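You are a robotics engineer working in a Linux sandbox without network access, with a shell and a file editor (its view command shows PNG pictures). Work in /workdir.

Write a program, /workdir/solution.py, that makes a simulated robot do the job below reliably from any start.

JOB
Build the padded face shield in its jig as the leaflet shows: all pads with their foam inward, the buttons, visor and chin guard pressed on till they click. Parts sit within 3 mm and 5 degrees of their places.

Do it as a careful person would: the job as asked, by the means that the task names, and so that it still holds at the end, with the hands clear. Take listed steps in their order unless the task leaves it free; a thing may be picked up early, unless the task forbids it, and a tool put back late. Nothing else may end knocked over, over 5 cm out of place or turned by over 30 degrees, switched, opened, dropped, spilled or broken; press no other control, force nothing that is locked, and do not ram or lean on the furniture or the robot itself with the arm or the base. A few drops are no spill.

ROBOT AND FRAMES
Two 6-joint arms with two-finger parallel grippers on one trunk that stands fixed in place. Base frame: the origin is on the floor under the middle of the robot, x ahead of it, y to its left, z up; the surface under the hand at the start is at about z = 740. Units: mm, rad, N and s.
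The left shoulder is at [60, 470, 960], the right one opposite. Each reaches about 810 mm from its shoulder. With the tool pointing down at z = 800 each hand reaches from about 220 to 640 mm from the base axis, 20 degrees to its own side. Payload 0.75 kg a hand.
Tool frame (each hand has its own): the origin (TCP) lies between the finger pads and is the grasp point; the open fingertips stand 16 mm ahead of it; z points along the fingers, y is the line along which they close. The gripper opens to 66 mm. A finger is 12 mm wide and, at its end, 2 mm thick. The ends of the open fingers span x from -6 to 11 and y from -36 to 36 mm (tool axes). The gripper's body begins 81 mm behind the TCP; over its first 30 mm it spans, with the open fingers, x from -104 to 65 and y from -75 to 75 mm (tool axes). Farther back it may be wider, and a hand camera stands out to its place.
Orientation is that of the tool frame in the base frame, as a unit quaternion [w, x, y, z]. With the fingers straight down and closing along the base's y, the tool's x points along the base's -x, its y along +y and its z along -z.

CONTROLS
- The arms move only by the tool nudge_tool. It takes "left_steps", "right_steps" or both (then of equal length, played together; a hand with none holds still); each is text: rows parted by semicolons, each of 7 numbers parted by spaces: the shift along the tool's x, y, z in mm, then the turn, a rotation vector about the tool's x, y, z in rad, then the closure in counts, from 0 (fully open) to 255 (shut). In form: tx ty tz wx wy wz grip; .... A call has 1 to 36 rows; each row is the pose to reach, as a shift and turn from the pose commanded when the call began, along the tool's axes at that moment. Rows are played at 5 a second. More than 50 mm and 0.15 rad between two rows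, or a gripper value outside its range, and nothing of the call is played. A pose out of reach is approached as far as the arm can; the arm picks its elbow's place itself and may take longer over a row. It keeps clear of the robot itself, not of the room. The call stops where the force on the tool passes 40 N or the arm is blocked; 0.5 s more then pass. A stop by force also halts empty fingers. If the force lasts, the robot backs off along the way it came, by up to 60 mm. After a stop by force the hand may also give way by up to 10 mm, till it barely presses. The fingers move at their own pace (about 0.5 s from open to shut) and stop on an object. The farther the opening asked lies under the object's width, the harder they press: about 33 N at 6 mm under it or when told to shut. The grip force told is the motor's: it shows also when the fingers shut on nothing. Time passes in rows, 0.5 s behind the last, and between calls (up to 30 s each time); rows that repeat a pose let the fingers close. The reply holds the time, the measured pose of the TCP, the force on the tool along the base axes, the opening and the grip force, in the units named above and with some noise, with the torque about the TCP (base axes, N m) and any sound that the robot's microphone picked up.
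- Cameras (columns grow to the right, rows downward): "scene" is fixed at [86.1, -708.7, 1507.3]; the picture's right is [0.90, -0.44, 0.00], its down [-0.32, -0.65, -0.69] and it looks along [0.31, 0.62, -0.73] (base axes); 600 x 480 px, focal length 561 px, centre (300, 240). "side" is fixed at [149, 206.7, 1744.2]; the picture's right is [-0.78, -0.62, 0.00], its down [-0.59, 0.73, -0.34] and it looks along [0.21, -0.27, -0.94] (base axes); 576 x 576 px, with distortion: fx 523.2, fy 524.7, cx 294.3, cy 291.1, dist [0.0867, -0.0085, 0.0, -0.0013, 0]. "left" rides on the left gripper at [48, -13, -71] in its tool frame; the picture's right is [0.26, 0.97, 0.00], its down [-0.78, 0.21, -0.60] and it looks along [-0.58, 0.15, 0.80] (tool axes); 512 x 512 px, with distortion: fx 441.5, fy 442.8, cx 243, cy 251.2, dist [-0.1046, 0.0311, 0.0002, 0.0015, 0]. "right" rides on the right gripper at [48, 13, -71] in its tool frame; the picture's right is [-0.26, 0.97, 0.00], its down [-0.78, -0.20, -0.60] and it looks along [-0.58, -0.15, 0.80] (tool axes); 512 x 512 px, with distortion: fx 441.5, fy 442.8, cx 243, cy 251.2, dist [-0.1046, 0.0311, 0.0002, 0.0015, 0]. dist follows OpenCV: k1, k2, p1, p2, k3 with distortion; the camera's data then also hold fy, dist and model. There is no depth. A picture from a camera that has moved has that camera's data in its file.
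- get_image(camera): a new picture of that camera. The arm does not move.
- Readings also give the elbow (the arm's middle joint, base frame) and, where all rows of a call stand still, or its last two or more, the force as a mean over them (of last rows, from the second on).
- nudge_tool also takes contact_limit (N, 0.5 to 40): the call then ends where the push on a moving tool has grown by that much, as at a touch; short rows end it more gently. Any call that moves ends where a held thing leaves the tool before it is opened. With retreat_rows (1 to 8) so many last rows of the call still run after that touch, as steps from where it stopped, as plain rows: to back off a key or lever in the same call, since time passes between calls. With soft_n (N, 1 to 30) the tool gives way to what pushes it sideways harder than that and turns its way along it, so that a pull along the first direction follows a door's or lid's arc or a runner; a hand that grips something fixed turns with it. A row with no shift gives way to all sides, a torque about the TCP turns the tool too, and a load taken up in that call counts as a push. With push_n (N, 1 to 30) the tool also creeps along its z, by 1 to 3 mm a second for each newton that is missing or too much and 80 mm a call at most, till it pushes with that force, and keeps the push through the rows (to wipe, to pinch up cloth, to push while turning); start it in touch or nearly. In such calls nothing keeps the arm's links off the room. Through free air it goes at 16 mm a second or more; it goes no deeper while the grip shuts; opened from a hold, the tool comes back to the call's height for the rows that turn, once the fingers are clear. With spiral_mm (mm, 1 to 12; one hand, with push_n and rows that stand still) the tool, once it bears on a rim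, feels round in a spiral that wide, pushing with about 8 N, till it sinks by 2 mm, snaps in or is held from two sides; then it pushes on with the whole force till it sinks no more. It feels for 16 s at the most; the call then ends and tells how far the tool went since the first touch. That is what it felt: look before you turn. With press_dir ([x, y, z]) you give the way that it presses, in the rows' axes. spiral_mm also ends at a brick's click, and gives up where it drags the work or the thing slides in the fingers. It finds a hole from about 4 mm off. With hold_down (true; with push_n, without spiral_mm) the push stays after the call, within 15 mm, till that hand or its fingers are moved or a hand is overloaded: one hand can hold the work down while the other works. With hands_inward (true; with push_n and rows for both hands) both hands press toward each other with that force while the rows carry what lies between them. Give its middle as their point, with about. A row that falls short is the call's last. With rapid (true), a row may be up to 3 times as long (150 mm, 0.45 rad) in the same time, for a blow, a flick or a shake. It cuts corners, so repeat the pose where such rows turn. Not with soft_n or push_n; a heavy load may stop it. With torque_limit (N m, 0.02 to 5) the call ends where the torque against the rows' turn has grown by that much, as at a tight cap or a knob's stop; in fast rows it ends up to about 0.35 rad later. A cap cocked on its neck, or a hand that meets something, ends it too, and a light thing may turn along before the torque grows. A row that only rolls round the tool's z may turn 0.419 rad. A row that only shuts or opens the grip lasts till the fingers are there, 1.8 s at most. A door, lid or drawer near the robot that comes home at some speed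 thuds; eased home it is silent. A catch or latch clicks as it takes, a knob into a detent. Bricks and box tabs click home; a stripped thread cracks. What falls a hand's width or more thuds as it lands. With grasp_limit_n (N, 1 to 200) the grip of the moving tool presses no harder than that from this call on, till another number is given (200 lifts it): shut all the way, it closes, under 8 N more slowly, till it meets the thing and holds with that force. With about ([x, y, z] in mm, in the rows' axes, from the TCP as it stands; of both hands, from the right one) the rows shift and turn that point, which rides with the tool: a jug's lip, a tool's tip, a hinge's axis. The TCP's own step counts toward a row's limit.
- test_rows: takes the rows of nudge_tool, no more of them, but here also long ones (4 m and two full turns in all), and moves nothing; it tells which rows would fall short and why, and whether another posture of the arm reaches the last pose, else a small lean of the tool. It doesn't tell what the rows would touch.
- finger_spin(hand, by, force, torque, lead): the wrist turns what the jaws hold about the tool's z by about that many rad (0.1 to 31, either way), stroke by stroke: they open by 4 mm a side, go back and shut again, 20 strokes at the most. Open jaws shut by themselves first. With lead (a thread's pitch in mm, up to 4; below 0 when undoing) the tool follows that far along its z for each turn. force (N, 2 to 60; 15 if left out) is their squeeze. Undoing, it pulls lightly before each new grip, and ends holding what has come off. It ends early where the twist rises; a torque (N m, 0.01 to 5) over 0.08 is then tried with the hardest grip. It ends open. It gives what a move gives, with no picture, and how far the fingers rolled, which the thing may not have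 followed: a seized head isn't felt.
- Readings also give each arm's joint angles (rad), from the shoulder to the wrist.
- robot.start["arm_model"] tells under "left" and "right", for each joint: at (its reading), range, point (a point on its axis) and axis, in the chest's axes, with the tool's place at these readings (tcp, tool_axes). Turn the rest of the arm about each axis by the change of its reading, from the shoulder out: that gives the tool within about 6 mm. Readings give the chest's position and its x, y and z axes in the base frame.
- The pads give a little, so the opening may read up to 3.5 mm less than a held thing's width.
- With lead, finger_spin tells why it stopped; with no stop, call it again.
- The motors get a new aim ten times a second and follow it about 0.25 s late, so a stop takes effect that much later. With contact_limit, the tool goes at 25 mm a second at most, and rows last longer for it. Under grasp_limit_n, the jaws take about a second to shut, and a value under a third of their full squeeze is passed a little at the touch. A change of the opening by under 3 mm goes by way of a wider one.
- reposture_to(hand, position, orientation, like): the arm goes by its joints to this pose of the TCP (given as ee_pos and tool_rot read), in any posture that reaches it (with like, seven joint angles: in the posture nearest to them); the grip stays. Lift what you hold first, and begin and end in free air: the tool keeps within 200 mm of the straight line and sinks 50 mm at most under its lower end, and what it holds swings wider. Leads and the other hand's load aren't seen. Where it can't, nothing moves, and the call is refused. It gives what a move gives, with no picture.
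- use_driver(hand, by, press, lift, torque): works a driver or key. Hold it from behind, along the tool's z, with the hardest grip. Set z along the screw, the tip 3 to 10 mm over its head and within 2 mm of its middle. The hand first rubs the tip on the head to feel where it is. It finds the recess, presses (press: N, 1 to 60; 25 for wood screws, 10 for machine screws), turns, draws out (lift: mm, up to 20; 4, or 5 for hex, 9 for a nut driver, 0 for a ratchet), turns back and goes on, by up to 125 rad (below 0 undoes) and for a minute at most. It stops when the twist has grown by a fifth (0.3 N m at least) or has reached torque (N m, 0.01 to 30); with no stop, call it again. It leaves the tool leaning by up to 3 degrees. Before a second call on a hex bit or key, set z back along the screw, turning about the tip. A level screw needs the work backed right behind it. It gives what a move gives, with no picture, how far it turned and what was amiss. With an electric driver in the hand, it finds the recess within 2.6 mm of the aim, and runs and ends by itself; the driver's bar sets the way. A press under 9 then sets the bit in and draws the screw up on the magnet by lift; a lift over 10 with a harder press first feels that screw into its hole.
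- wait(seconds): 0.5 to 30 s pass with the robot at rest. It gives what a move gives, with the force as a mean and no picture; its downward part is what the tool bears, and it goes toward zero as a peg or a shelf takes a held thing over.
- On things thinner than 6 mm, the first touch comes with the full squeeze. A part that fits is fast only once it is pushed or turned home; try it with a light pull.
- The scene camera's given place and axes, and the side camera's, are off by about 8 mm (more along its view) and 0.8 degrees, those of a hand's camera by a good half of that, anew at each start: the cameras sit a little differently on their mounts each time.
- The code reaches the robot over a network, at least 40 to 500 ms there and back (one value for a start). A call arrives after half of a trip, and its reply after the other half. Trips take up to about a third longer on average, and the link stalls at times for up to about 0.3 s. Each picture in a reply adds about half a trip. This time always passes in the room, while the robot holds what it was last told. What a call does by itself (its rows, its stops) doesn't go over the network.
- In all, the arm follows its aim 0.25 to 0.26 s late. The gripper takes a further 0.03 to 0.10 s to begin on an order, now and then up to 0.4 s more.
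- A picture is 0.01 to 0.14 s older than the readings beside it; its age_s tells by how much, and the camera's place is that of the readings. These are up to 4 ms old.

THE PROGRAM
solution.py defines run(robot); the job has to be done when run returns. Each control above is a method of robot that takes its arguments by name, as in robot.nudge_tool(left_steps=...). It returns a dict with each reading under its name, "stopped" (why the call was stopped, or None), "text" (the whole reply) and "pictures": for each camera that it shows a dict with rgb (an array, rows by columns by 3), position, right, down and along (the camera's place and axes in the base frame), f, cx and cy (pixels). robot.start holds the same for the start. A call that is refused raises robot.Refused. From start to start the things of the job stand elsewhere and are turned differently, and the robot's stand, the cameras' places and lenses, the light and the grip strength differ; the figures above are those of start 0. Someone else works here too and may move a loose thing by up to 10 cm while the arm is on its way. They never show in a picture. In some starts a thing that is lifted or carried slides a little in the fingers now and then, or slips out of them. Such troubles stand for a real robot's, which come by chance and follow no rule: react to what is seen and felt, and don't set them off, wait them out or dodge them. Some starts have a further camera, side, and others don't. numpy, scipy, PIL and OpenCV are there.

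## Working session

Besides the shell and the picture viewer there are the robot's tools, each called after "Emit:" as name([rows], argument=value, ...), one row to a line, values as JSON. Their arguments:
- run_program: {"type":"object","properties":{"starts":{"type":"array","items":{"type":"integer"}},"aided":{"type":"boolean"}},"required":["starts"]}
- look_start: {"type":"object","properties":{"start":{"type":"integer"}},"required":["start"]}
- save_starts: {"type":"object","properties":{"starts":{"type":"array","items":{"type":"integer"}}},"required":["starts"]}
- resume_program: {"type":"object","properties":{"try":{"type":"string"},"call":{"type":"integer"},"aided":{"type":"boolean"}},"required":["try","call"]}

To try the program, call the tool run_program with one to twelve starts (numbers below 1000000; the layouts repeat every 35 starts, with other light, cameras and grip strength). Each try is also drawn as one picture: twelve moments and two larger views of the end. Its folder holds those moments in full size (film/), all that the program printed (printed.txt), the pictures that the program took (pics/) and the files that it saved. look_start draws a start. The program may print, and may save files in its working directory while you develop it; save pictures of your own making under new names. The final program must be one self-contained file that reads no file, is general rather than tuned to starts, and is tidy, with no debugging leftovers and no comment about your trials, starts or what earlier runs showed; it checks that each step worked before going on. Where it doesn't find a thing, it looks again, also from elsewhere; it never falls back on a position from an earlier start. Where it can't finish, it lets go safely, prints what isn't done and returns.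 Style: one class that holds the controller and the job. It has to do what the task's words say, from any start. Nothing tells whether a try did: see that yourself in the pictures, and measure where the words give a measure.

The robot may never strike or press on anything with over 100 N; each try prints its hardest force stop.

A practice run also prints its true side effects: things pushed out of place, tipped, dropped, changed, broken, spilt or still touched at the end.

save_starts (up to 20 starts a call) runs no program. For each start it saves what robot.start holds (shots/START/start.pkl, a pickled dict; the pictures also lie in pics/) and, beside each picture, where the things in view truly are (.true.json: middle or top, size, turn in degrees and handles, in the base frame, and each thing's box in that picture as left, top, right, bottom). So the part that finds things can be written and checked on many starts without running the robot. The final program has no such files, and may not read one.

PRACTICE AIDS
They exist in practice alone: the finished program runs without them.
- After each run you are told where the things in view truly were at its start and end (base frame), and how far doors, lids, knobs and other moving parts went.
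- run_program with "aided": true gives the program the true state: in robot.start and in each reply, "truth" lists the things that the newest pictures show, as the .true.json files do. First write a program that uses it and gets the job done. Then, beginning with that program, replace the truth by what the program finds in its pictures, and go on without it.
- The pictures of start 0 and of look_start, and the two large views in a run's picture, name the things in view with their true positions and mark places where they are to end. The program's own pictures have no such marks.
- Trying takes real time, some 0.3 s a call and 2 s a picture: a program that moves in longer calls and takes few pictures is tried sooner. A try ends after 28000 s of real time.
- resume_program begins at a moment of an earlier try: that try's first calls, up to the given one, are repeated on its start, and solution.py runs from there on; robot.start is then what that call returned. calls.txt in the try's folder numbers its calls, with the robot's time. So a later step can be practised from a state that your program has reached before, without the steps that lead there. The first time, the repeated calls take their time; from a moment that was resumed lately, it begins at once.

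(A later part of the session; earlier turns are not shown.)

Emit:
run_program(starts=[250,253,256,259,262,265,268,271,274,277,280,283])

```text
start 250: the program ran to its end; ended at 1358 s after 883 calls; force stops 0; side effects: none; picture: runs/057_start250/film.png
truly, at the start (base frame, mm): shield frame middle [476.0, 227.0, 753.0], turned 89.0 degrees; back strap middle [685.0, 201.0, 747.0], turned -121.0 degrees; wide pad middle [326.0, -94.0, 749.0], turned 118.0 degrees; wide pad middle [450.0, -530.0, 749.0], turned 132.0 degrees; wide pad middle [480.0, -309.0, 749.0], turned 132.0 degrees; wide pad middle [386.0, -477.0, 749.0], turned -39.0 degrees; temple pad middle [411.0, -278.0, 749.0], turned 119.0 degrees; temple pad middle [691.0, -173.0, 749.0], turned 124.0 degrees; strap button middle [530.0, -263.0, 746.0], turned 37.0 degrees; strap button middle [484.0, 97.0, 746.0], turned 60.0 degrees; shield visor middle [629.0, -328.0, 820.0], turned -96.0 degrees; chin guard middle [437.0, -398.0, 747.0], turned 15.0 degrees
truly, at the end (base frame, mm): shield frame middle [526.0, -69.0, 761.0], turned -89.0 degrees; back strap middle [427.0, -70.0, 763.0], turned -90.0 degrees; wide pad middle [563.0, -22.0, 759.0], turned -44.0 degrees; wide pad middle [582.0, -68.0, 759.0], turned -89.0 degrees; wide pad middle [563.0, -117.0, 759.0], turned -134.0 degrees; wide pad middle [410.0, -70.0, 763.0], turned 90.0 degrees; temple pad middle [515.0, -2.0, 759.0], turned 1.0 degrees; temple pad middle [517.0, -136.0, 759.0], turned -179.0 degrees; strap button middle [444.0, -142.0, 775.0], turned -159.0 degrees; strap button middle [443.0, 2.0, 775.0], turned 71.0 degrees; shield visor middle [580.0, -69.0, 831.0], turned -89.0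 degrees; chin guard middle [600.0, -68.0, 911.0], turned -89.0 degrees; ear saver bundle middle [370.0, -680.0, 750.0], turned -86.0 degrees; clip packet middle [460.0, -630.0, 751.0], turned -95.0 degrees; elastic roll middle [460.0, -730.0, 750.0], turned -90.0 degrees
Setback: the frame is not where it was.
Setback: things are not where they were.
Setback: the wide pad is not home.
The face shield is built.

start 253: the program ran to its end; ended at 1615 s after 998 calls; force stops 0; side effects: none; picture: runs/057_start253/film.png
truly, at the start (base frame, mm): shield frame middle [345.0, 297.0, 753.0], turned 72.0 degrees; back strap middle [715.0, 352.0, 747.0], turned -35.0 degrees; wide pad middle [454.0, -440.0, 749.0], turned -84.0 degrees; wide pad middle [515.0, -239.0, 749.0], turned 118.0 degrees; wide pad middle [378.0, -358.0, 749.0], turned 87.0 degrees; wide pad middle [329.0, -309.0, 749.0], turned 173.0 degrees; temple pad middle [313.0, -423.0, 749.0], turned 144.0 degrees; temple pad middle [582.0, -358.0, 749.0], turned 35.0 degrees; strap button middle [252.0, -136.0, 746.0], turned -155.0 degrees; strap button middle [504.0, 198.0, 746.0], turned -172.0 degrees; shield visor middle [626.0, -196.0, 820.0], turned 90.0 degrees; chin guard middle [346.0, -206.0, 747.0], turned -75.0 degrees
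truly, at the end (base frame, mm): shield frame middle [476.0, 29.0, 761.0], turned -90.0 degrees; back strap middle [377.0, 30.0, 763.0], turned -90.0 degrees; wide pad middle [360.0, 31.0, 763.0], turned 90.0 degrees; wide pad middle [533.0, 29.0, 759.0], turned -90.0 degrees; wide pad middle [513.0, 77.0, 759.0], turned -45.0 degrees; wide pad middle [513.0, -18.0, 759.0], turned -135.0 degrees; temple pad middle [467.0, 96.0, 759.0], turned 0.0 degrees; temple pad middle [464.0, -38.0, 759.0], turned 180.0 degrees; strap button middle [393.0, -42.0, 775.0], turned -3.0 degrees; strap button middle [394.0, 102.0, 775.0], turned -129.0 degrees; shield visor middle [531.0, 29.0, 831.0], turned -90.0 degrees; chin guard middle [550.0, 29.0, 911.0], turned -90.0 degrees; ear saver bundle middle [320.0, -580.0, 750.0], turned -86.0 degrees; clip packet middle [410.0, -530.0, 751.0], turned -95.0 degrees; elastic roll middle [410.0, -630.0, 750.0], turned -90.0 degrees; pad packet middle [510.0, -590.0, 751.0], turned -95.0 degrees
Setback: the frame is not where it was.
Setback: things are not where they were.
The face shield is built.

start 256: the program ran to its end; ended at 1365 s after 877 calls; force stops 0; side effects: none; picture: runs/057_start256/film.png
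truly, at the start (base frame, mm): shield frame middle [323.0, 331.0, 753.0], turned -52.0 degrees; back strap middle [586.0, 392.0, 747.0], turned -3.0 degrees; wide pad middle [529.0, -119.0, 749.0], turned -144.0 degrees; wide pad middle [538.0, -199.0, 749.0], turned 86.0 degrees; wide pad middle [259.0, -83.0, 749.0], turned 140.0 degrees; wide pad middle [439.0, -351.0, 749.0], turned -131.0 degrees; temple pad middle [307.0, -428.0, 749.0], turned 62.0 degrees; temple pad middle [384.0, -418.0, 749.0], turned -25.0 degrees; strap button middle [284.0, 94.0, 746.0], turned 48.0 degrees; strap button middle [552.0, 214.0, 746.0], turned 150.0 degrees; shield visor middle [654.0, -299.0, 820.0], turned 99.0 degrees; chin guard middle [407.0, -234.0, 747.0], turned 57.0 degrees
truly, at the end (base frame, mm): shield frame middle [475.0, 30.0, 761.0], turned -90.0 degrees; back strap middle [376.0, 30.0, 763.0], turned -90.0 degrees; wide pad middle [511.0, -17.0, 759.0], turned -135.0 degrees; wide pad middle [359.0, 30.0, 763.0], turned 90.0 degrees; wide pad middle [531.0, 31.0, 759.0], turned -90.0 degrees; wide pad middle [512.0, 78.0, 759.0], turned -45.0 degrees; temple pad middle [465.0, -37.0, 759.0], turned 180.0 degrees; temple pad middle [463.0, 98.0, 759.0], turned 0.0 degrees; strap button middle [392.0, -42.0, 775.0], turned 30.0 degrees; strap button middle [392.0, 102.0, 775.0], turned -84.0 degrees; shield visor middle [529.0, 30.0, 831.0], turned -90.0 degrees; chin guard middle [549.0, 31.0, 911.0], turned -90.0 degrees; ear saver bundle middle [320.0, -580.0, 750.0], turned -86.0 degrees; clip packet middle [410.0, -530.0, 751.0], turned -95.0 degrees; elastic roll middle [410.0, -630.0, 750.0], turned -90.0 degrees; pad packet middle [510.0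, -590.0, 751.0], turned -95.0 degrees
Setback: the wide pad is not home.
The face shield is built.

start 259: the program ran to its end; ended at 1257 s after 892 calls; force stops 0; side effects: none; picture: runs/057_start259/film.png
truly, at the start (base frame, mm): shield frame middle [446.0, 391.0, 753.0], turned -101.0 degrees; back strap middle [631.0, 298.0, 747.0], turned -117.0 degrees; wide pad middle [325.0, 50.0, 749.0], turned -102.0 degrees; wide pad middle [306.0, -362.0, 749.0], turned -165.0 degrees; wide pad middle [322.0, -413.0, 749.0], turned -31.0 degrees; wide pad middle [377.0, -66.0, 749.0], turned -20.0 degrees; temple pad middle [459.0, -364.0, 749.0], turned 85.0 degrees; temple pad middle [510.0, -408.0, 749.0], turned -71.0 degrees; strap button middle [349.0, -133.0, 746.0], turned -9.0 degrees; strap button middle [427.0, -122.0, 746.0], turned 58.0 degrees; shield visor middle [700.0, -174.0, 820.0], turned -155.0 degrees; chin guard middle [499.0, -196.0, 747.0], turned -109.0 degrees; clip packet middle [460.0, -480.0, 751.0], turned -95.0 degrees; ear saver bundle middle [370.0, -530.0, 750.0], turned -86.0 degrees; elastic roll middle [460.0, -580.0, 750.0], turned -90.0 degrees
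truly, at the end (base frame, mm): shield frame middle [526.0, 79.0, 761.0], turned -90.0 degrees; back strap middle [427.0, 80.0, 763.0], turned -90.0 degrees; wide pad middle [563.0, 127.0, 759.0], turned -45.0 degrees; wide pad middle [562.0, 31.0, 759.0], turned -135.0 degrees; wide pad middle [410.0, 80.0, 763.0], turned 90.0 degrees; wide pad middle [582.0, 79.0, 759.0], turned -90.0 degrees; temple pad middle [516.0, 146.0, 759.0], turned 0.0 degrees; temple pad middle [514.0, 12.0, 759.0], turned 180.0 degrees; strap button middle [444.0, 152.0, 775.0], turned -89.0 degrees; strap button middle [443.0, 8.0, 775.0], turned -19.0 degrees; shield visor middle [580.0, 79.0, 831.0], turned -91.0 degrees; chin guard middle [600.0, 79.0, 911.0], turned -91.0 degrees; ear saver bundle middle [370.0, -530.0, 750.0], turned -86.0 degrees; clip packet middle [460.0, -480.0, 751.0], turned -95.0 degrees; elastic roll middle [460.0, -580.0, 750.0], turned -90.0 degrees; pad packet middle [560.0, -540.0, 751.0], turned -95.0 degrees
The face shield is built.

start 262: the program ran to its end; ended at 1280 s after 769 calls; force stops 0; side effects: none; picture: runs/057_start262/film.png
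truly, at the start (base frame, mm): shield frame middle [327.0, 263.0, 753.0], turned 19.0 degrees; back strap middle [611.0, 297.0, 747.0], turned -174.0 degrees; wide pad middle [215.0, -247.0, 749.0], turned 4.0 degrees; wide pad middle [585.0, -45.0, 749.0], turned 52.0 degrees; wide pad middle [240.0, -469.0, 749.0], turned 20.0 degrees; wide pad middle [291.0, -203.0, 749.0], turned -90.0 degrees; temple pad middle [222.0, -149.0, 749.0], turned 2.0 degrees; temple pad middle [497.0, -171.0, 749.0], turned 13.0 degrees; strap button middle [429.0, -220.0, 746.0], turned 61.0 degrees; strap button middle [470.0, -251.0, 746.0], turned 162.0 degrees; shield visor middle [670.0, -293.0, 820.0], turned 166.0 degrees; chin guard middle [351.0, -362.0, 747.0], turned -154.0 degrees
truly, at the end (base frame, mm): shield frame middle [425.0, -21.0, 761.0], turned -90.0 degrees; back strap middle [326.0, -20.0, 763.0], turned -90.0 degrees; wide pad middle [481.0, -21.0, 759.0], turned -90.0 degrees; wide pad middle [309.0, -19.0, 763.0], turned 90.0 degrees; wide pad middle [461.0, -69.0, 759.0], turned -135.0 degrees; wide pad middle [462.0, 27.0, 759.0], turned -45.0 degrees; temple pad middle [414.0, -88.0, 759.0], turned 180.0 degrees; temple pad middle [415.0, 46.0, 759.0], turned 0.0 degrees; strap button middle [343.0, 52.0, 775.0], turned -12.0 degrees; strap button middle [342.0, -92.0, 775.0], turned 173.0 degrees; shield visor middle [479.0, -21.0, 831.0], turned -90.0 degrees; chin guard middle [499.0, -21.0, 911.0], turned -90.0 degrees; clip packet middle [360.0, -580.0, 751.0], turned -95.0 degrees; ear saver bundle middle [270.0, -630.0, 750.0], turned -86.0 degrees; elastic roll middle [360.0, -680.0, 750.0], turned -90.0 degrees; pad packet middle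 [460.0, -640.0, 751.0], turned -95.0 degrees
The face shield is built.

start 265: the program ran to its end; ended at 1663 s after 887 calls; force stops 0; side effects: none; picture: runs/057_start265/film.png
truly, at the start (base frame, mm): shield frame middle [443.0, 322.0, 753.0], turned 105.0 degrees; back strap middle [695.0, 266.0, 747.0], turned 114.0 degrees; wide pad middle [501.0, -138.0, 749.0], turned 77.0 degrees; wide pad middle [466.0, -196.0, 749.0], turned 75.0 degrees; wide pad middle [418.0, -308.0, 749.0], turned -156.0 degrees; wide pad middle [679.0, -254.0, 749.0], turned 17.0 degrees; temple pad middle [602.0, -275.0, 749.0], turned -60.0 degrees; temple pad middle [407.0, -379.0, 749.0], turned 85.0 degrees; strap button middle [373.0, -158.0, 746.0], turned -160.0 degrees; strap button middle [579.0, -222.0, 746.0], turned -81.0 degrees; shield visor middle [683.0, -147.0, 820.0], turned -179.0 degrees; chin guard middle [525.0, -340.0, 747.0], turned 79.0 degrees; clip packet middle [510.0, -530.0, 751.0], turned -95.0 degrees
truly, at the end (base frame, mm): shield frame middle [597.0, 34.0, 761.0], turned -109.0 degrees; back strap middle [504.0, 66.0, 763.0], turned -109.0 degrees; wide pad middle [647.0, 67.0, 759.0], turned -64.0 degrees; wide pad middle [651.0, 16.0, 759.0], turned -109.0 degrees; wide pad middle [418.0, -308.0, 749.0], turned -156.0 degrees; wide pad middle [572.0, -126.0, 749.0], turned -90.0 degrees; temple pad middle [602.0, -275.0, 749.0], turned -60.0 degrees; temple pad middle [407.0, -379.0, 749.0], turned 85.0 degrees; strap button middle [542.0, 129.0, 775.0], turned -101.0 degrees; strap button middle [495.0, -7.0, 775.0], turned -161.0 degrees; shield visor middle [385.0, -190.0, 820.0], turned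 -91.0 degrees; chin guard middle [525.0, -340.0, 747.0], turned 79.0 degrees; ear saver bundle middle [420.0, -580.0, 750.0], turned -86.0 degrees; clip packet middle [510.0, -530.0, 751.0], turned -95.0 degrees; elastic roll middle [510.0, -630.0, 750.0], turned -90.0 degrees
Setback: things are not where they were.
Setback: the wide pad is not home.
Setback: the wide pad cannot be lined up.
Setback: the wide pad is not where it was.
Setback: things are not where they were.
Setback: the wide pad cannot be lined up.
Setback: the wide pad cannot be lined up.
Setback: the wide pad cannot be lined up.
Setback: the wide pad cannot be lined up.
Not done: fit the wide pad, fit the wide pad, fit the temple pad, fit the temple pad, fit the visor, fit the chin guard.

start 268: the program ran to its end; ended at 1186 s after 807 calls; force stops 0; side effects: none; picture: runs/057_start268/film.png
truly, at the start (base frame, mm): shield frame middle [331.0, 260.0, 753.0], turned 63.0 degrees; back strap middle [522.0, 242.0, 747.0], turned -108.0 degrees; wide pad middle [501.0, -176.0, 749.0], turned -31.0 degrees; wide pad middle [258.0, -225.0, 749.0], turned -69.0 degrees; wide pad middle [255.0, -503.0, 749.0], turned -95.0 degrees; wide pad middle [232.0, -321.0, 749.0], turned -128.0 degrees; temple pad middle [534.0, -308.0, 749.0], turned 90.0 degrees; temple pad middle [601.0, -353.0, 749.0], turned 77.0 degrees; strap button middle [219.0, 25.0, 746.0], turned 10.0 degrees; strap button middle [416.0, -274.0, 746.0], turned 15.0 degrees; shield visor middle [592.0, -85.0, 820.0], turned -90.0 degrees; chin guard middle [369.0, -386.0, 747.0], turned -115.0 degrees; clip packet middle [360.0, -580.0, 751.0], turned -95.0 degrees; pad packet middle [460.0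, -640.0, 751.0], turned -95.0 degrees
truly, at the end (base frame, mm): shield frame middle [426.0, -20.0, 761.0], turned -90.0 degrees; back strap middle [327.0, -20.0, 763.0], turned -90.0 degrees; wide pad middle [462.0, 28.0, 759.0], turned -45.0 degrees; wide pad middle [482.0, -20.0, 759.0], turned -90.0 degrees; wide pad middle [310.0, -20.0, 763.0], turned 90.0 degrees; wide pad middle [462.0, -68.0, 759.0], turned -135.0 degrees; temple pad middle [416.0, -87.0, 759.0], turned 180.0 degrees; temple pad middle [416.0, 47.0, 759.0], turned 0.0 degrees; strap button middle [343.0, -92.0, 775.0], turned 109.0 degrees; strap button middle [343.0, 52.0, 775.0], turned -66.0 degrees; shield visor middle [480.0, -20.0, 831.0], turned -90.0 degrees; chin guard middle [500.0, -20.0, 911.0], turned -90.0 degrees; clip packet middle [360.0, -580.0, 751.0], turned -95.0 degrees; ear saver bundle middle [270.0, -630.0, 750.0], turned -86.0 degrees; elastic roll middle [360.0, -680.0, 750.0], turned -90.0 degrees; pad packet middle [460.0, -640.0, 751.0], turned -95.0 degrees
The face shield is built.

start 271: the program ran to its end; ended at 1253 s after 758 calls; force stops 0; side effects: none; picture: runs/057_start271/film.png
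truly, at the start (base frame, mm): shield frame middle [361.0, 237.0, 753.0], turned -119.0 degrees; back strap middle [651.0, 292.0, 747.0], turned 6.0 degrees; wide pad middle [289.0, 0.0, 749.0], turned 116.0 degrees; wide pad middle [386.0, -459.0, 749.0], turned -24.0 degrees; wide pad middle [296.0, -480.0, 749.0], turned 179.0 degrees; wide pad middle [569.0, -427.0, 749.0], turned 62.0 degrees; temple pad middle [467.0, -475.0, 749.0], turned -25.0 degrees; temple pad middle [363.0, -257.0, 749.0], turned -131.0 degrees; strap button middle [287.0, -172.0, 746.0], turned -105.0 degrees; strap button middle [279.0, -135.0, 746.0], turned -98.0 degrees; shield visor middle [585.0, -333.0, 820.0], turned 17.0 degrees; chin guard middle [571.0, -228.0, 747.0], turned -178.0 degrees; clip packet middle [410.0, -630.0, 751.0], turned -95.0 degrees
truly, at the end (base frame, mm): shield frame middle [475.0, -69.0, 761.0], turned -90.0 degrees; back strap middle [377.0, -70.0, 763.0], turned -90.0 degrees; wide pad middle [512.0, -116.0, 759.0], turned -135.0 degrees; wide pad middle [532.0, -70.0, 759.0], turned -90.0 degrees; wide pad middle [511.0, -21.0, 759.0], turned -45.0 degrees; wide pad middle [360.0, -70.0, 763.0], turned 90.0 degrees; temple pad middle [466.0, -136.0, 759.0], turned -180.0 degrees; temple pad middle [463.0, -2.0, 759.0], turned 0.0 degrees; strap button middle [393.0, -142.0, 775.0], turned -128.0 degrees; strap button middle [392.0, 2.0, 775.0], turned -180.0 degrees; shield visor middle [529.0, -69.0, 831.0], turned -90.0 degrees; chin guard middle [549.0, -69.0, 911.0], turned -90.0 degrees; clip packet middle [410.0, -630.0, 751.0], turned -95.0 degrees; ear saver bundle middle [320.0, -680.0, 750.0], turned -86.0 degrees; elastic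 roll middle [410.0, -730.0, 750.0], turned -90.0 degrees; pad packet middle [510.0, -690.0, 751.0], turned -95.0 degrees
Setback: the frame is not where it was.
Setback: things are not where they were.
The face shield is built.

start 274: the program ran to its end; ended at 1955 s after 1216 calls; force stops 0; side effects: none; picture: runs/057_start274/film.png
truly, at the start (base frame, mm): shield frame middle [377.0, 310.0, 753.0], turned 6.0 degrees; back strap middle [560.0, 393.0, 747.0], turned -122.0 degrees; wide pad middle [402.0, -458.0, 749.0], turned -14.0 degrees; wide pad middle [388.0, -366.0, 749.0], turned -143.0 degrees; wide pad middle [294.0, -360.0, 749.0], turned 124.0 degrees; wide pad middle [286.0, -212.0, 749.0], turned 174.0 degrees; temple pad middle [736.0, -246.0, 749.0], turned -57.0 degrees; temple pad middle [272.0, -50.0, 749.0], turned -78.0 degrees; strap button middle [316.0, -41.0, 746.0], turned -61.0 degrees; strap button middle [308.0, -275.0, 746.0], turned 30.0 degrees; shield visor middle [494.0, -218.0, 820.0], turned 0.0 degrees; chin guard middle [400.0, -126.0, 747.0], turned 155.0 degrees; clip packet middle [410.0, -530.0, 751.0], turned -95.0 degrees; leaflet middle [757.0, 51.0, 873.0], turned -97.0 degrees
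truly, at the end (base frame, mm): shield frame middle [475.0, 30.0, 761.0], turned -90.0 degrees; back strap middle [377.0, 30.0, 763.0], turned -90.0 degrees; wide pad middle [360.0, 30.0, 763.0], turned 90.0 degrees; wide pad middle [512.0, -17.0, 759.0], turned -135.0 degrees; wide pad middle [512.0, 77.0, 759.0], turned -45.0 degrees; wide pad middle [532.0, 30.0, 759.0], turned -90.0 degrees; temple pad middle [465.0, -37.0, 759.0], turned 180.0 degrees; temple pad middle [464.0, 97.0, 759.0], turned 0.0 degrees; strap button middle [393.0, 102.0, 775.0], turned 135.0 degrees; strap button middle [392.0, -42.0, 775.0], turned -72.0 degrees; shield visor middle [530.0, 29.0, 831.0], turned -90.0 degrees; chin guard middle [549.0, 29.0, 911.0], turned -90.0 degrees; ear saver bundle middle [320.0, -580.0, 750.0], turned -86.0 degrees; clip packet middle [410.0, -530.0, 751.0], turned -95.0 degrees; elastic roll middle [410.0, -630.0, 750.0], turned -90.0 degrees; pad packet middle [510.0, -590.0, 751.0], turned -95.0 degrees
Setback: the button is not where it was.
Setback: things are not where they were.
Setback: the wide pad is held amiss.
Setback: the wide pad is not home.
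Setback: the fingers have missed the wide pad.
The face shield is built.

start 277: the program ran to its end; ended at 592 s after 369 calls; force stops 0; side effects: none; picture: runs/057_start277/film.png
truly, at the start (base frame, mm): shield frame middle [331.0, 418.0, 753.0], turned 88.0 degrees; back strap middle [483.0, 335.0, 747.0], turned -106.0 degrees; wide pad middle [324.0, 276.0, 749.0], turned 38.0 degrees; wide pad middle [261.0, -429.0, 749.0], turned 83.0 degrees; wide pad middle [234.0, -325.0, 749.0], turned -78.0 degrees; wide pad middle [248.0, 54.0, 749.0], turned 33.0 degrees; temple pad middle [562.0, 68.0, 749.0], turned 76.0 degrees; temple pad middle [342.0, -179.0, 749.0], turned 172.0 degrees; strap button middle [477.0, -84.0, 746.0], turned 12.0 degrees; strap button middle [385.0, -101.0, 746.0], turned -67.0 degrees; shield visor middle [598.0, -223.0, 820.0], turned 30.0 degrees; chin guard middle [417.0, -271.0, 747.0], turned 132.0 degrees
truly, at the end (base frame, mm): shield frame middle [425.0, 80.0, 761.0], turned -90.0 degrees; back strap middle [327.0, 80.0, 763.0], turned -90.0 degrees; wide pad middle [481.0, 81.0, 759.0], turned -90.0 degrees; wide pad middle [261.0, -429.0, 749.0], turned 83.0 degrees; wide pad middle [234.0, -325.0, 749.0], turned -78.0 degrees; wide pad middle [257.0, 107.0, 749.0], turned 44.0 degrees; temple pad middle [562.0, 68.0, 749.0], turned 76.0 degrees; temple pad middle [342.0, -179.0, 749.0], turned 172.0 degrees; strap button middle [343.0, 8.0, 775.0], turned 23.0 degrees; strap button middle [342.0, 152.0, 775.0], turned 173.0 degrees; shield visor middle [598.0, -223.0, 820.0], turned 30.0 degrees; chin guard middle [417.0, -271.0, 747.0], turned 132.0 degrees; clip packet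 middle [360.0, -480.0, 751.0], turned -95.0 degrees; ear saver bundle middle [270.0, -530.0, 750.0], turned -86.0 degrees; elastic roll middle [360.0, -580.0, 750.0], turned -90.0 degrees; pad packet middle [460.0, -540.0, 751.0], turned -95.0 degrees
Setback: the right arm was stopped: out of reach.
Setback: the right arm was stopped: out of reach.
Setback: the right arm was stopped: out of reach.
Setback: the right arm was stopped: out of reach.
Setback: the right arm was stopped: out of reach.
Setback: the right arm was stopped: out of reach.
Setback: the wide pad is not where it was.
Setback: things are not where they were.
Not done: fit the wide pad, fit the wide pad, fit the wide pad, fit the temple pad, fit the temple pad, fit the visor, fit the chin guard.

start 280: the program ran to its end; ended at 1283 s after 788 calls; force stops 0; side effects: none; picture: runs/057_start280/film.png
truly, at the start (base frame, mm): shield frame middle [347.0, 224.0, 753.0], turned 171.0 degrees; back strap middle [558.0, 225.0, 747.0], turned 48.0 degrees; wide pad middle [600.0, -379.0, 749.0], turned -42.0 degrees; wide pad middle [440.0, -192.0, 749.0], turned -50.0 degrees; wide pad middle [526.0, -223.0, 749.0], turned 158.0 degrees; wide pad middle [310.0, -257.0, 749.0], turned 95.0 degrees; temple pad middle [581.0, -224.0, 749.0], turned 86.0 degrees; temple pad middle [270.0, -197.0, 749.0], turned -156.0 degrees; strap button middle [286.0, -359.0, 746.0], turned 140.0 degrees; strap button middle [291.0, -102.0, 746.0], turned -160.0 degrees; shield visor middle [431.0, -449.0, 820.0], turned 166.0 degrees; chin guard middle [377.0, -275.0, 747.0], turned 90.0 degrees; leaflet middle [747.0, -94.0, 873.0], turned -95.0 degrees
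truly, at the end (base frame, mm): shield frame middle [475.0, -21.0, 761.0], turned -90.0 degrees; back strap middle [376.0, -21.0, 763.0], turned -90.0 degrees; wide pad middle [359.0, -21.0, 763.0], turned 90.0 degrees; wide pad middle [511.0, 27.0, 759.0], turned -45.0 degrees; wide pad middle [511.0, -68.0, 759.0], turned -135.0 degrees; wide pad middle [531.0, -21.0, 759.0], turned -90.0 degrees; temple pad middle [465.0, 46.0, 759.0], turned 0.0 degrees; temple pad middle [465.0, -88.0, 759.0], turned -180.0 degrees; strap button middle [392.0, -93.0, 775.0], turned 155.0 degrees; strap button middle [392.0, 51.0, 775.0], turned -143.0 degrees; shield visor middle [529.0, -21.0, 831.0], turned -90.0 degrees; chin guard middle [549.0, -20.0, 911.0], turned -90.0 degrees; clip packet middle [410.0, -580.0, 751.0], turned -95.0 degrees; ear saver bundle middle [320.0, -630.0, 750.0], turned -86.0 degrees; elastic roll middle [410.0, -680.0, 750.0], turned -90.0 degrees; pad packet middle [510.0, -640.0, 751.0], turned -95.0 degrees
The face shield is built.

start 283: the program ran to its end; ended at 1518 s after 817 calls; force stops 0; side effects: none; picture: runs/057_start283/film.png
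truly, at the start (base frame, mm): shield frame middle [402.0, 320.0, 753.0], turned 88.0 degrees; back strap middle [645.0, 258.0, 747.0], turned 99.0 degrees; wide pad middle [335.0, -426.0, 749.0], turned 84.0 degrees; wide pad middle [389.0, -518.0, 749.0], turned -41.0 degrees; wide pad middle [549.0, -335.0, 749.0], turned 172.0 degrees; wide pad middle [323.0, -20.0, 749.0], turned -96.0 degrees; temple pad middle [352.0, -247.0, 749.0], turned -175.0 degrees; temple pad middle [365.0, -140.0, 749.0], turned 17.0 degrees; strap button middle [362.0, 129.0, 746.0], turned 131.0 degrees; strap button middle [479.0, -184.0, 746.0], turned 35.0 degrees; shield visor middle [659.0, -240.0, 820.0], turned -121.0 degrees; chin guard middle [704.0, -389.0, 747.0], turned 167.0 degrees; clip packet middle [460.0, -580.0, 751.0], turned -95.0 degrees; ear saver bundle middle [370.0, -630.0, 750.0], turned -86.0 degrees
truly, at the end (base frame, mm): shield frame middle [526.0, -21.0, 761.0], turned -91.0 degrees; back strap middle [427.0, -20.0, 763.0], turned -91.0 degrees; wide pad middle [561.0, -69.0, 759.0], turned -136.0 degrees; wide pad middle [563.0, 26.0, 759.0], turned -46.0 degrees; wide pad middle [410.0, -19.0, 763.0], turned 89.0 degrees; wide pad middle [582.0, -22.0, 759.0], turned -91.0 degrees; temple pad middle [515.0, 46.0, 759.0], turned -1.0 degrees; temple pad middle [513.0, -88.0, 759.0], turned 179.0 degrees; strap button middle [444.0, 52.0, 775.0], turned -102.0 degrees; strap button middle [442.0, -92.0, 775.0], turned 74.0 degrees; shield visor middle [580.0, -22.0, 831.0], turned -91.0 degrees; chin guard middle [600.0, -22.0, 911.0], turned -91.0 degrees; ear saver bundle middle [370.0, -630.0, 750.0], turned -86.0 degrees; clip packet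 middle [460.0, -580.0, 751.0], turned -95.0 degrees; elastic roll middle [460.0, -680.0, 750.0], turned -90.0 degrees; pad packet middle [560.0, -640.0, 751.0], turned -95.0 degrees
The face shield is built.
```

View /workdir/runs/057_start265/film.png

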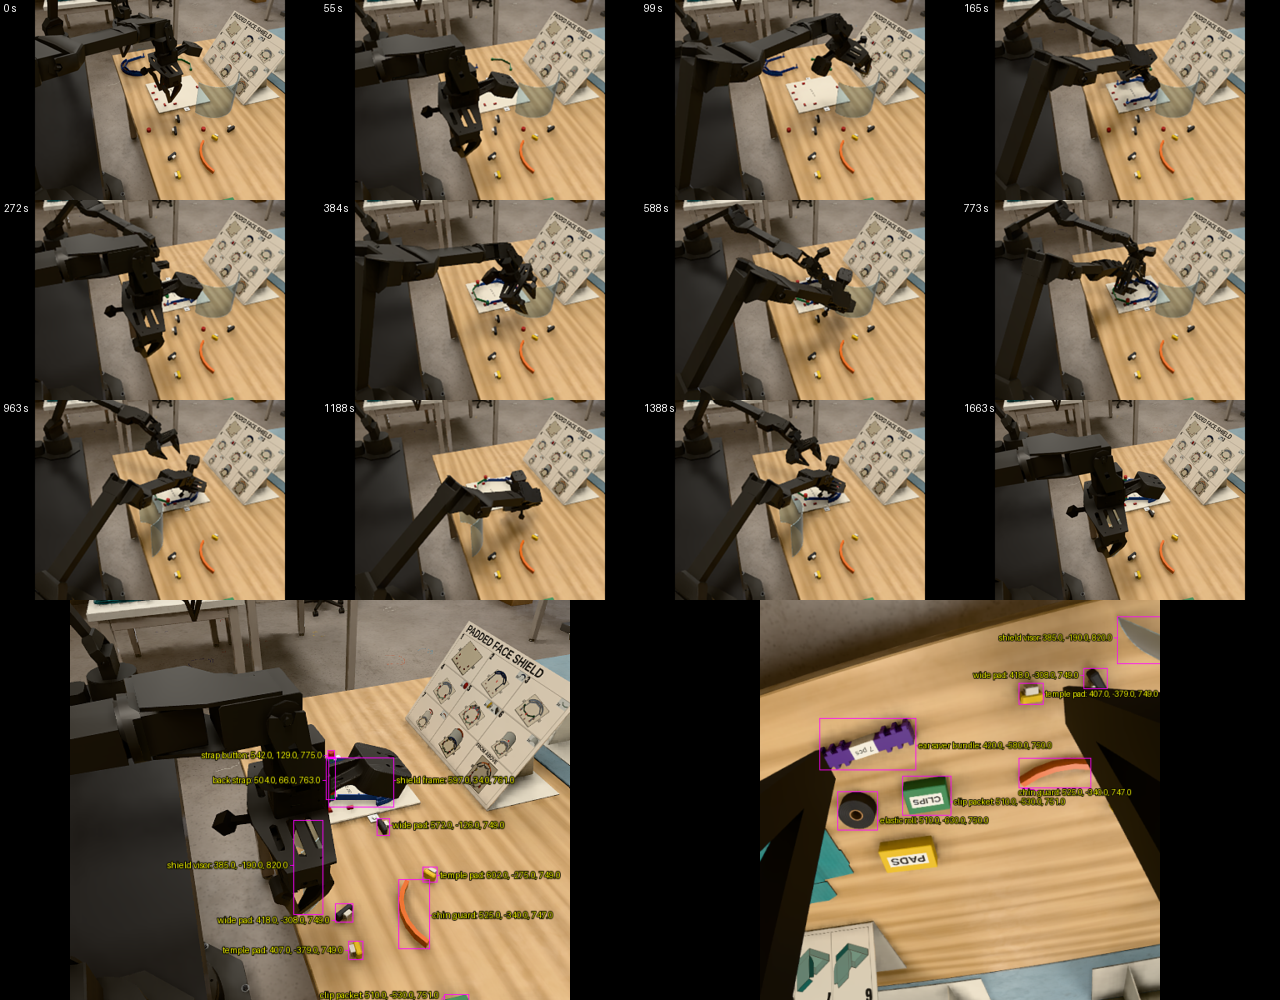

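```bash
cd /workdir; cp -r src old/src_r057; cp solution.py old/solution_r057.py; ls runs/057_start277 runs/057_start277/pics | head -20; tail -n 75 runs/057_start277/calls.txt | cut -c1-150
```

```text
runs/057_start277:
calls.txt
film
film.png
pics
printed.txt
solution.py

runs/057_start277/pics:
000_left.json
000_left.png
000_right.json
000_right.png
000_scene.json
000_scene.png
000_side.json
000_side.png
009_right.json
009_right.png
015_left.json
295 484.9 s nudge_tool
296 485.1 s get_image
297 486.6 s nudge_tool
298 487.9 s nudge_tool
299 488.1 s get_image
300 492.8 s nudge_tool
301 495.6 s nudge_tool
302 495.8 s get_image
303 502.2 s nudge_tool
304 503.5 s nudge_tool
305 503.7 s get_image
306 505.0 s nudge_tool
307 505.9 s nudge_tool
308 506.9 s nudge_tool
309 507.8 s nudge_tool
310 508.0 s get_image
311 508.5 s get_image
312 509.7 s nudge_tool
313 510.6 s nudge_tool
314 511.5 s nudge_tool
315 512.4 s nudge_tool
316 513.3 s nudge_tool
317 514.2 s nudge_tool
318 515.1 s nudge_tool
319 516.0 s nudge_tool
320 517.0 s nudge_tool
321 517.9 s nudge_tool
322 518.8 s nudge_tool
323 519.7 s nudge_tool
324 520.6 s nudge_tool
325 521.5 s nudge_tool
326 522.4 s nudge_tool
327 523.3 s nudge_tool
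328 524.6 s nudge_tool
329 525.9 s nudge_tool
330 526.0 s get_image
331 526.6 s get_image
332 529.8 s nudge_tool
333 530.7 s nudge_tool
334 531.8 s nudge_tool
335 532.9 s nudge_tool
336 533.8 s nudge_tool
337 535.4 s nudge_tool
338 536.7 s nudge_tool
339 537.6 s nudge_tool
340 538.8 s nudge_tool
341 539.9 s nudge_tool
342 540.9 s reposture_to
343 547.0 s nudge_tool
344 548.4 s nudge_tool
345 549.2 s reposture_to
346 552.8 s nudge_tool
347 553.7 s reposture_to
348 553.9 s get_image
349 563.4 s nudge_tool
350 567.2 s nudge_tool
351 567.5 s get_image
352 569.4 s nudge_tool
353 570.3 s nudge_tool
354 571.2 s nudge_tool
355 572.1 s nudge_tool
356 573.0 s nudge_tool
357 573.9 s nudge_tool
358 574.8 s nudge_tool
359 575.7 s nudge_tool
360 575.9 s get_image
361 578.0 s nudge_tool
362 579.5 s nudge_tool
363 582.8 s nudge_tool
364 583.7 s reposture_to
365 583.9 s get_image
366 586.7 s nudge_tool
367 587.8 s nudge_tool
368 591.1 s nudge_tool
369 592.0 s reposture_to
```

```bash
cd /workdir; cat src/j_job.py
```

```text
    # ------------------------------------------------------------ the job

    def misfit(self, thing, seat):
        """How far the part may lie from its seat, as a share of what is allowed."""
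        sideways, up = np.hsplit(self.offsets(thing, self.where(seat.on) @ seat.place), [2])
        doubt = sideways_doubt(thing.kind.keys, self.relation(thing, seat.on)[1])
        return max((norm(sideways).max() + min(doubt, 1)) / 2.8, abs(up).max() / seat.play)

    def verify(self, arm, thing, seat):
        """Looks at a part that this hand has just let go of. Tells whether it lies in its seat."""
        seen = 0
        for view, watcher in enumerate((arm, self.other(arm), arm, arm, self.other(arm))):
            if view < 2 or self.watch(watcher, thing, seat.on):
                seen += bool(self.look(watcher, seat.on, thing)[1]
                             or self.refind(watcher, thing, ASTRAY))
            if seen > 1 and self.misfit(thing, seat) < 0.6 + view / 10:
                return True
        if seen < 2 and not thing.fitted:
            self.lose(thing)
        return False

    def choose(self, seat):
        """The part that is to go into this seat, freshly seen. One that lies in the jig comes first."""
        lead = self.leads.get(seat.name, 0) - self.over(seat)[:2, 3]
        if seat.name in self.fallen and seat.name in self.missing() and norm(lead) < 40:
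            self.search_seat(seat)
        self.search([seat.name, "visor"] + ["chin guard"] * (seat.name == "visor"))
        loose = [seat.part] if seat.part else [t for t in self.named(seat.name) if not t.fitted]
        require(loose, f"no {seat.name} is found")
        loose = [t for t in loose if self.where(t)[2, 3] > TABLE + PLATE / 2] or loose
        thing = min(loose, key=lambda t: self.plan(t, self.where(t), self.over(seat)).cost)
        self.overlook(self.nearer_arm(self.middle(thing)), self.middle(thing), 300)
        require(thing in self.things and self.named("visor"), "things are not where they were")
        return thing

    def shift_aside(self, thing, place):
        plan = self.plan(thing, self.where(thing), place)
        self.pick(thing, plan)
        self.lift(thing)
        thing.stopovers += 1
        self.set_down(thing, place @ plan.spin)

    def fish_out(self, thing):
        """Lays a part that no hand can stand up from where it is on the bare table, where one can."""
        start, rest = self.where(thing), thing.kind.rests[-1]
        places, gaps = self.free_places(thing, rest)
        order = np.argsort(norm((places - start)[:, :3, 3]) - 2 * gaps.clip(0, 150))
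        for place in places[order[:700:7]]:
            legs = ((start, place @ rest), (place @ rest, place))
            if all(self.plan(thing, *leg).cost < HOPELESS for leg in legs):
                self.shift_aside(thing, place @ rest)
                self.anchor(thing, place @ rest)
                return self.loosen(thing, ASTRAY)
        raise RuntimeError(f"the {thing.name} cannot be taken where it has fallen")

    def on_its_head(self, visor):
        """A visor's ends look alike. One that was stood up and does not click is the wrong way up."""
        place = self.where(visor) @ END_FOR_END
        self.forget(visor)
        return self.new_thing(visor.name, place, planar(1, 0.01))

    def fill(self, seat):
        """Fits a part into this seat, or brings the job a stage nearer to that."""
        seat.on, seat.spin = self.named(seat.base)[0], np.eye(4)
        thing = self.choose(seat)
        if thing.name == "visor" and thing.fell_over and thing.tries > 1:
            thing = self.on_its_head(thing)
        seat.spin = self.best_cant(thing, seat)
        if move := self.clearing(thing, seat):
            return self.shift_aside(*move)
        plan, tipped = self.plan(thing, self.where(thing), self.over(seat)), tilt(self.where(thing)) > 1
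        if plan.cost > AWKWARD and thing.stopovers < MOST_STOPOVERS:
            cost, place = self.stopover(thing, self.over(seat))
            if cost < plan.cost + AWKWARD * tipped:
                return self.shift_aside(thing, place)
        if plan.cost > HOPELESS and tipped:
            return self.fish_out(thing)
        require(np.isfinite(plan.cost), f"the {seat.name} cannot be reached")
        seat.spin = seat.spin @ plan.spin
        self.pick(thing, plan)
        self.put(thing, seat)
        if self.snapped and seat.snap:
            self.look(self.other(plan.arm), seat.on, thing)
        else:
            require(self.verify(plan.arm, thing, seat) and not seat.snap, f"the {seat.name} is not home")
        seat.part, thing.fitted, self.setbacks = thing, True, 0

    def has_popped(self):
        """Whether fewer snaps hold than parts have been snapped on."""
        return self.snaps < sum(bool(seat.snap and seat.part) for seat in self.seats)

    def press_anew(self, seat):
        """Presses on a fitted part whose snap may have come undone."""
        thing = seat.part
        plan = self.plan(thing, self.where(thing), self.where(thing))
        require(np.isfinite(plan.cost), f"the {seat.name} cannot be reached")
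        self.pick(thing, plan)
        try:
            self.lower(thing, self.where(thing), -4, seat.snap)
        finally:
            self.let_go(thing, seat.on)
            self.jostle(seat.on)
        self.look(self.other(plan.arm), seat.on, thing)

    def centre(self, seat):
        """Takes the frame by a button, and slides it to the middle of its play in the jig."""
        plans = [(self.plan(button, self.where(button), self.where(button)), button)
                 for button in self.named("button") if button.fitted]
        plan, button = min(plans, key=lambda pair: pair[0].cost)
        require(np.isfinite(plan.cost), "no button can be reached")
        frame, arm, watcher = seat.part, plan.arm, self.other(plan.arm)
        self.pick(button, plan)
        try:
            self.watch(watcher, frame, seat.on)
            for _ in range(4):
                self.loosen(frame, KNOCK / 3)
                if not all(self.look(watcher, seat.on, frame)) or self.misfit(frame, seat) < 0.45:
                    break
                hold = inverse(self.where(frame)) @ self.tool(arm)
                self.settle(arm, self.over(seat) @ hold, carry(inverse(hold), frame.kind.keys), rounds=3)
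        finally:
            self.let_go(button, frame)
            self.loosen(frame, KNOCK / 3)

    def is_centred(self, seat):
        return self.verify(self.arms[0], seat.part, seat) and self.misfit(seat.part, seat) < 0.8

    def inspect(self):
        """Looks the pads over, which only their weight holds. One that is off has to be fitted anew."""
        unseen = [seat for seat in self.seats if seat.rubs]
        for arm in self.arms:
            self.overlook(arm, self.middle(self.seats[0].part), 260)
            seen = self.look(arm, *(seat.part for seat in unseen))
            unseen = [seat for seat, there in zip(unseen, seen) if not there]
        for seat in unseen:
            thing, seat.part, thing.fitted = seat.part, None, False
            if self.verify(self.arms[1], thing, seat):
                seat.part, thing.fitted = thing, True

    def finish(self):
        """Fitting the parts shifts the frame in the jig. Sees to it that all end at their places."""
        if not self.is_centred(self.seats[0]):
            self.centre(self.seats[0])
            require(self.is_centred(self.seats[0]), "the shield is not in the middle of its jig")
        require(not self.has_popped(), "a snap has come undone")
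        self.finished = True

    def lay_aside(self, thing):
        """Sets a held part down on the nearest free place that the hand can reach."""
        arm, places = thing.holder, self.free_places(thing)[0]
        joints, costs = self.postures(arm, raised(places @ self.hold(thing), APPROACH[:, 0]))
        costs = costs.max(0) + 0.01 * norm((places - self.where(thing))[:, :3, 3])
        some = np.argsort(costs)[:200]
        rooms = self.room(arm, joints[0, some], arm.gap + RELEASES[1], self.obstacles(arm, arms=False))
        some = some[np.isfinite(costs[some]) & (np.min(rooms, 0) > 10)]
        if len(some):
            return self.set_down(thing, places[some[0]])
        here = self.where(thing)
        self.lower(thing, raised(here, TABLE - here[2, 3]), -3, 3)
        self.let_go(thing)

    def recover(self):
        """Takes both hands up and empties them. They take turns at going first."""
        for arm in self.arms[::(-1) ** self.setbacks]:
            if self.has_dropped(arm):
                self.lose(arm.load)
            level = TABLE + (70 if self.named("visor") else 220)
            self.rise(arm, np.clip(level - self.tool(arm)[2, 3], 20, 220))
            if not arm.load:
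                arm.opening = max(arm.opening, 30)
        for arm in self.arms:
            if arm.load:
                self.park(self.other(arm))
                self.lay_aside(arm.load)

    def is_open(self, seat):
        """Whether a seat is empty, or the frame or strap in it has been knocked up out of it."""
        return not seat.part or (seat.part.kind.landmark and self.height(
            seat.part, self.where(seat.on) @ seat.place) > seat.play)

    def open_seat(self):
        return next(filter(self.is_open, self.seats), None)

    def retire(self):
        """Empties the hands and takes them clear of the work."""
        self.recover()
        for arm in self.arms:
            self.park(arm)

    def attempt(self, action):
        """Tells whether the action has worked."""
        try:
            action()
        except (RuntimeError, ValueError, self.robot.Refused) as trouble:
            print(f"Setback: {trouble}.")
            self.setbacks += 1
            return False
        return True

    def advance(self):
        if self.setbacks:
            self.recover()
        if not self.surveyed:
            self.survey()
        for seat in reversed(self.seats):
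            if seat.snap and seat.part and self.has_popped():
                self.press_anew(seat)
        if not self.open_seat() or self.open_seat().name == "visor":
            self.inspect()
        if self.open_seat():
            self.fill(self.open_seat())
        else:
            self.finish()

    def build(self):
        for _ in range(MOST_ATTEMPTS):
            if not self.finished and self.setbacks < MOST_SETBACKS:
                self.attempt(self.advance)
        undone = [f"fit the {seat.name}" for seat in self.seats if self.is_open(seat)]
        if self.has_popped():
            undone.append("press on a part whose snap has come undone")
        if not (undone or self.finished):
            undone.append("centre the shield in its jig")
        if not any(self.attempt(self.retire) for _ in range(4)):
            undone.append("take the hands clear")
        print(f"Not done: {', '.join(undone)}." if undone else "The face shield is built.")
```

```bash
cd /workdir; cat src/i_hand.py
```

```text
    # ------------------------------------------------------------ taking and putting

    def go(self, arm, goal):
        require(self.travel(arm, goal), f"the {arm.name} arm has no free way")

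    def withdraw(self, arm):
        """Takes a hand back to its own side. Tells whether it has got there."""
        goal = flat(300, -450 * arm.side, 1050) @ turn(1, np.pi)
        if norm((self.tool(arm) - goal)[:3, 3]) > 50:
            arm.opening = arm.opening if arm.load else OPEN
            if not self.travel(arm, goal):
                return False
            self.reset_aim(arm)
        return True

    def park(self, arm):
        """Takes a hand out of the way, and the other one first if that bars it."""
        if not self.withdraw(arm):
            require(self.withdraw(self.other(arm)) and self.withdraw(arm),
                    f"the {arm.name} arm has no free way back")

    def rise(self, arm, height):
        self.step(arm, self.postures(arm, raised(self.tool(arm), height))[0] - arm.joints)
        if not arm.aim_known:
            self.reset_aim(arm)

    def pick(self, thing, plan):
        arm, taken, self.snapped = plan.arm, plan.taken, False
        self.park(self.other(arm))
        opening = arm.opening = self.roomiest(arm, self.postures(arm, self.where(thing) @ taken)[0],
                                              plan.opening + WIDER)
        self.go(arm, raised(self.where(thing) @ taken, 40))
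        for heights in ((), (20, 10, 4, 0), (0,)):
            for height in heights:
                self.settle(arm, raised(self.where(thing) @ taken, height), FINGERTIPS[None, :3, 3],
                            tolerance=1.0, rounds=3 if height > 5 else 2)
                require(arm.push < BEARING, f"the fingers have landed on the {thing.name}")
            self.loosen(thing, planar(1, 0.02) / (1 + 2 * len(heights)))
            require(self.look(arm, thing) != [False] or not self.has_gone(arm, thing),
                    f"the {thing.name} is not where it was")
            off = untwist(inverse(taken) @ inverse(self.where(thing)) @ self.tool(arm))
            if abs(off[:3]).max() < 2.5:
                break
        self.fingers(arm, SHUT)
        arm.least_gap = plan.width / 2 - 1
        if not arm.least_gap < arm.gap < plan.width + 2:
            self.fingers(arm, opening)
            raise RuntimeError(f"the fingers have missed the {thing.name}")
        self.anchor(thing, inverse(plan.held @ twist(off * (1, 0, 1, 0, 1, 0))), holder=arm)
        self.loosen(thing, (0.7, 0.7, 0.7, 0.02, 0.04, 0.02), plan.held @ FINGERTIPS)

    def lift(self, thing):
        self.rise(thing.holder, 30)
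        self.look(thing.holder, thing)

    def hold(self, thing):
        """The tool's pose in the frame of the part that it holds."""
        return inverse(self.where(thing)) @ self.tool(thing.holder)

    def carrying(self, thing, place):
        """The goal and the keys for the tool that bring the part in its fingers to a place."""
        hold = self.hold(thing)
        return place @ hold, carry(inverse(hold), thing.kind.keys)

    def bring(self, thing, place):
        goal = self.carrying(thing, place)[0]
        require(np.isfinite(self.postures(thing.holder, goal)[1]), f"the {thing.name} is held amiss")
        self.go(thing.holder, goal)
        self.loosen(thing, JOLT, self.hold(thing) @ FINGERTIPS)

    def over(self, seat, height=0):
        return raised(self.where(seat.on) @ seat.place @ seat.spin, height)

    def offsets(self, thing, place):
        """How far the part's keys lie from where they would with the part at this place."""
        return carry(self.where(thing), thing.kind.keys) - carry(place, thing.kind.keys)

    def height(self, thing, place):
        return self.offsets(thing, place)[:, 2].mean()

    def lower(self, thing, place, floor, most):
        """Lowers the part to this height over a place. Where it sticks, it pushes harder and harder.

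        Ends at a snap, or where the most force does not help.
        """
        arm, push = thing.holder, 0
        while push <= most and not self.snapped and (before := self.height(thing, place)) > floor:
            goal = raised(place, max(before - 3.5, floor - 1.5))
            self.step(arm, self.correction(arm, *self.carrying(thing, goal))[0], push)
            sunk = before - self.height(thing, place)
            push = 0 if sunk > 2.5 else push + 3 * (sunk < 1)

    def see_load(self, arm, thing, *others):
        """Looks at a held part, and searches the picture for it if it has slid in the fingers."""
        seen = self.look(arm, *others, thing)
        if seen[-1] is False:
            seen[-1] = self.refind(arm, thing, SLIDE, self.hold(thing) @ FINGERTIPS)
        return all(seen)

    def let_go(self, thing, base=None):
        arm = thing.holder
        self.step(arm, np.zeros(6), 1.5)
        place = self.where(thing)
        self.anchor(thing, inverse(self.where(base)) @ place if base else on_table(place), base=base)
        self.loosen(thing, (1, 1, 2, 0.02, 0.02, 0.02) if base else planar(2, 0.04))
        self.fingers(arm, self.roomiest(arm, arm.joints, arm.gap + RELEASES))
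        self.rise(arm, 35)

    def set_down(self, thing, place):
        arm = thing.holder
        self.bring(thing, raised(place, 35))
        self.see_load(arm, thing)
        self.settle(arm, *self.carrying(thing, raised(place, 12)), 1.0, 3)
        self.lower(thing, place, -3, 3)
        self.let_go(thing)

    def line_up(self, thing, seat):
        """Holds the part over its seat, and looks till it is known well enough how it lies there."""
        arm, hover = thing.holder, seat.gate + seat.hover
        watcher = self.other(arm)
        self.bring(thing, self.over(seat, hover))
        self.loosen(seat.on, planar(0.5, 0.005) / 2)
        sure = self.see_load(arm, thing, seat.on)
        for views in range(5):
            if abs(self.offsets(thing, self.over(seat, hover))).max() > 6:
                self.bring(thing, self.over(seat, hover))
            watched = self.watch(watcher, thing, seat.on) and self.see_load(watcher, thing, seat.on)
            sure = sure or watched
            doubt = sideways_doubt(thing.kind.keys, self.relation(thing, seat.on)[1])
            if (watched and doubt < seat.doubt * (1 + views / 4)
                    and abs(self.offsets(thing, self.over(seat, hover))).max() < 10):
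                return
        require(sure and doubt < 3 * seat.doubt, f"the {thing.name} cannot be lined up")

    def jostle(self, base):
        """Allows for the play of a fitted part that has been pushed on, and of those under it."""
        while base.base:
            self.loosen(base, planar(0.6, 0.006))
            base = base.base

    def is_in(self, thing, seat):
        """Whether the part has passed the gate of its seat."""
        offsets = self.offsets(thing, self.over(seat))
        return abs(offsets[:, :2]).max() < 6 and -8 < offsets[:, 2].mean() < seat.inside

    def enter(self, thing, seat):
        """Takes the part through the gate. Where it sticks, it looks again, then tries beside."""
        arm = thing.holder
        for attempt, aside in enumerate(seat.entry @ ASIDE):
            if attempt in (0, 1, 5):
                self.line_up(thing, seat)
            for above in (9, 3.5):
                if self.height(thing, self.over(seat)) > seat.gate + above - 3:
                    self.settle(arm, *self.carrying(thing, self.over(seat, seat.gate + above) @ aside),
                                0.8, 3)
            self.look(arm, seat.on, thing)
            self.look(self.other(arm), seat.on, thing)
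            self.settle(arm, *self.carrying(thing, self.over(seat, seat.gate + 2) @ aside), rounds=5)
            self.lower(thing, self.over(seat) @ aside, seat.inside - 1, 3)
            if self.height(thing, self.over(seat)) < seat.gate - 3:
                self.lower(thing, self.over(seat), seat.inside - 1, 3)
            if self.snapped or self.is_in(thing, seat):
                return
            self.jostle(seat.on)
            self.rise(arm, max(4, seat.gate + 2 - self.height(thing, self.over(seat))))
        raise RuntimeError(f"the {thing.name} does not go in")

    def press(self, thing, seat):
        """Pushes a part that has passed the gate all the way home."""
        self.lower(thing, self.over(seat), -4 if seat.snap else -1, seat.snap or 3)
        for along in seat.rubs:
            height = self.height(thing, self.over(seat))
            require(height < seat.gate, f"the {thing.name} has come out of its seat")
            if abs(along) <= seat.rubs[0] or height > 1.2:
                goal = self.over(seat, height - 2) @ shift(along, 0, 0)
                self.step(thing.holder, self.correction(thing.holder, *self.carrying(thing, goal))[0], 3)
        if seat.rubs:
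            self.lower(thing, self.over(seat), 3.5, 3)

    def put(self, thing, seat):
        """Fits the held part and lets go of it.

        A part that is in its seat already is only pressed again, unless that has failed before.
        """
        arm = thing.holder
        thing.tries += 1
        try:
            if not self.snapped and (thing.tries % 3 == 0 or not self.is_in(thing, seat)):
                self.lift(thing)
                self.enter(thing, seat)
            self.press(thing, seat)
        except RuntimeError:
            if not self.snapped and (self.has_dropped(arm) or not self.is_in(thing, seat)):
                raise
        self.let_go(thing, seat.on)
        self.jostle(seat.on)
```

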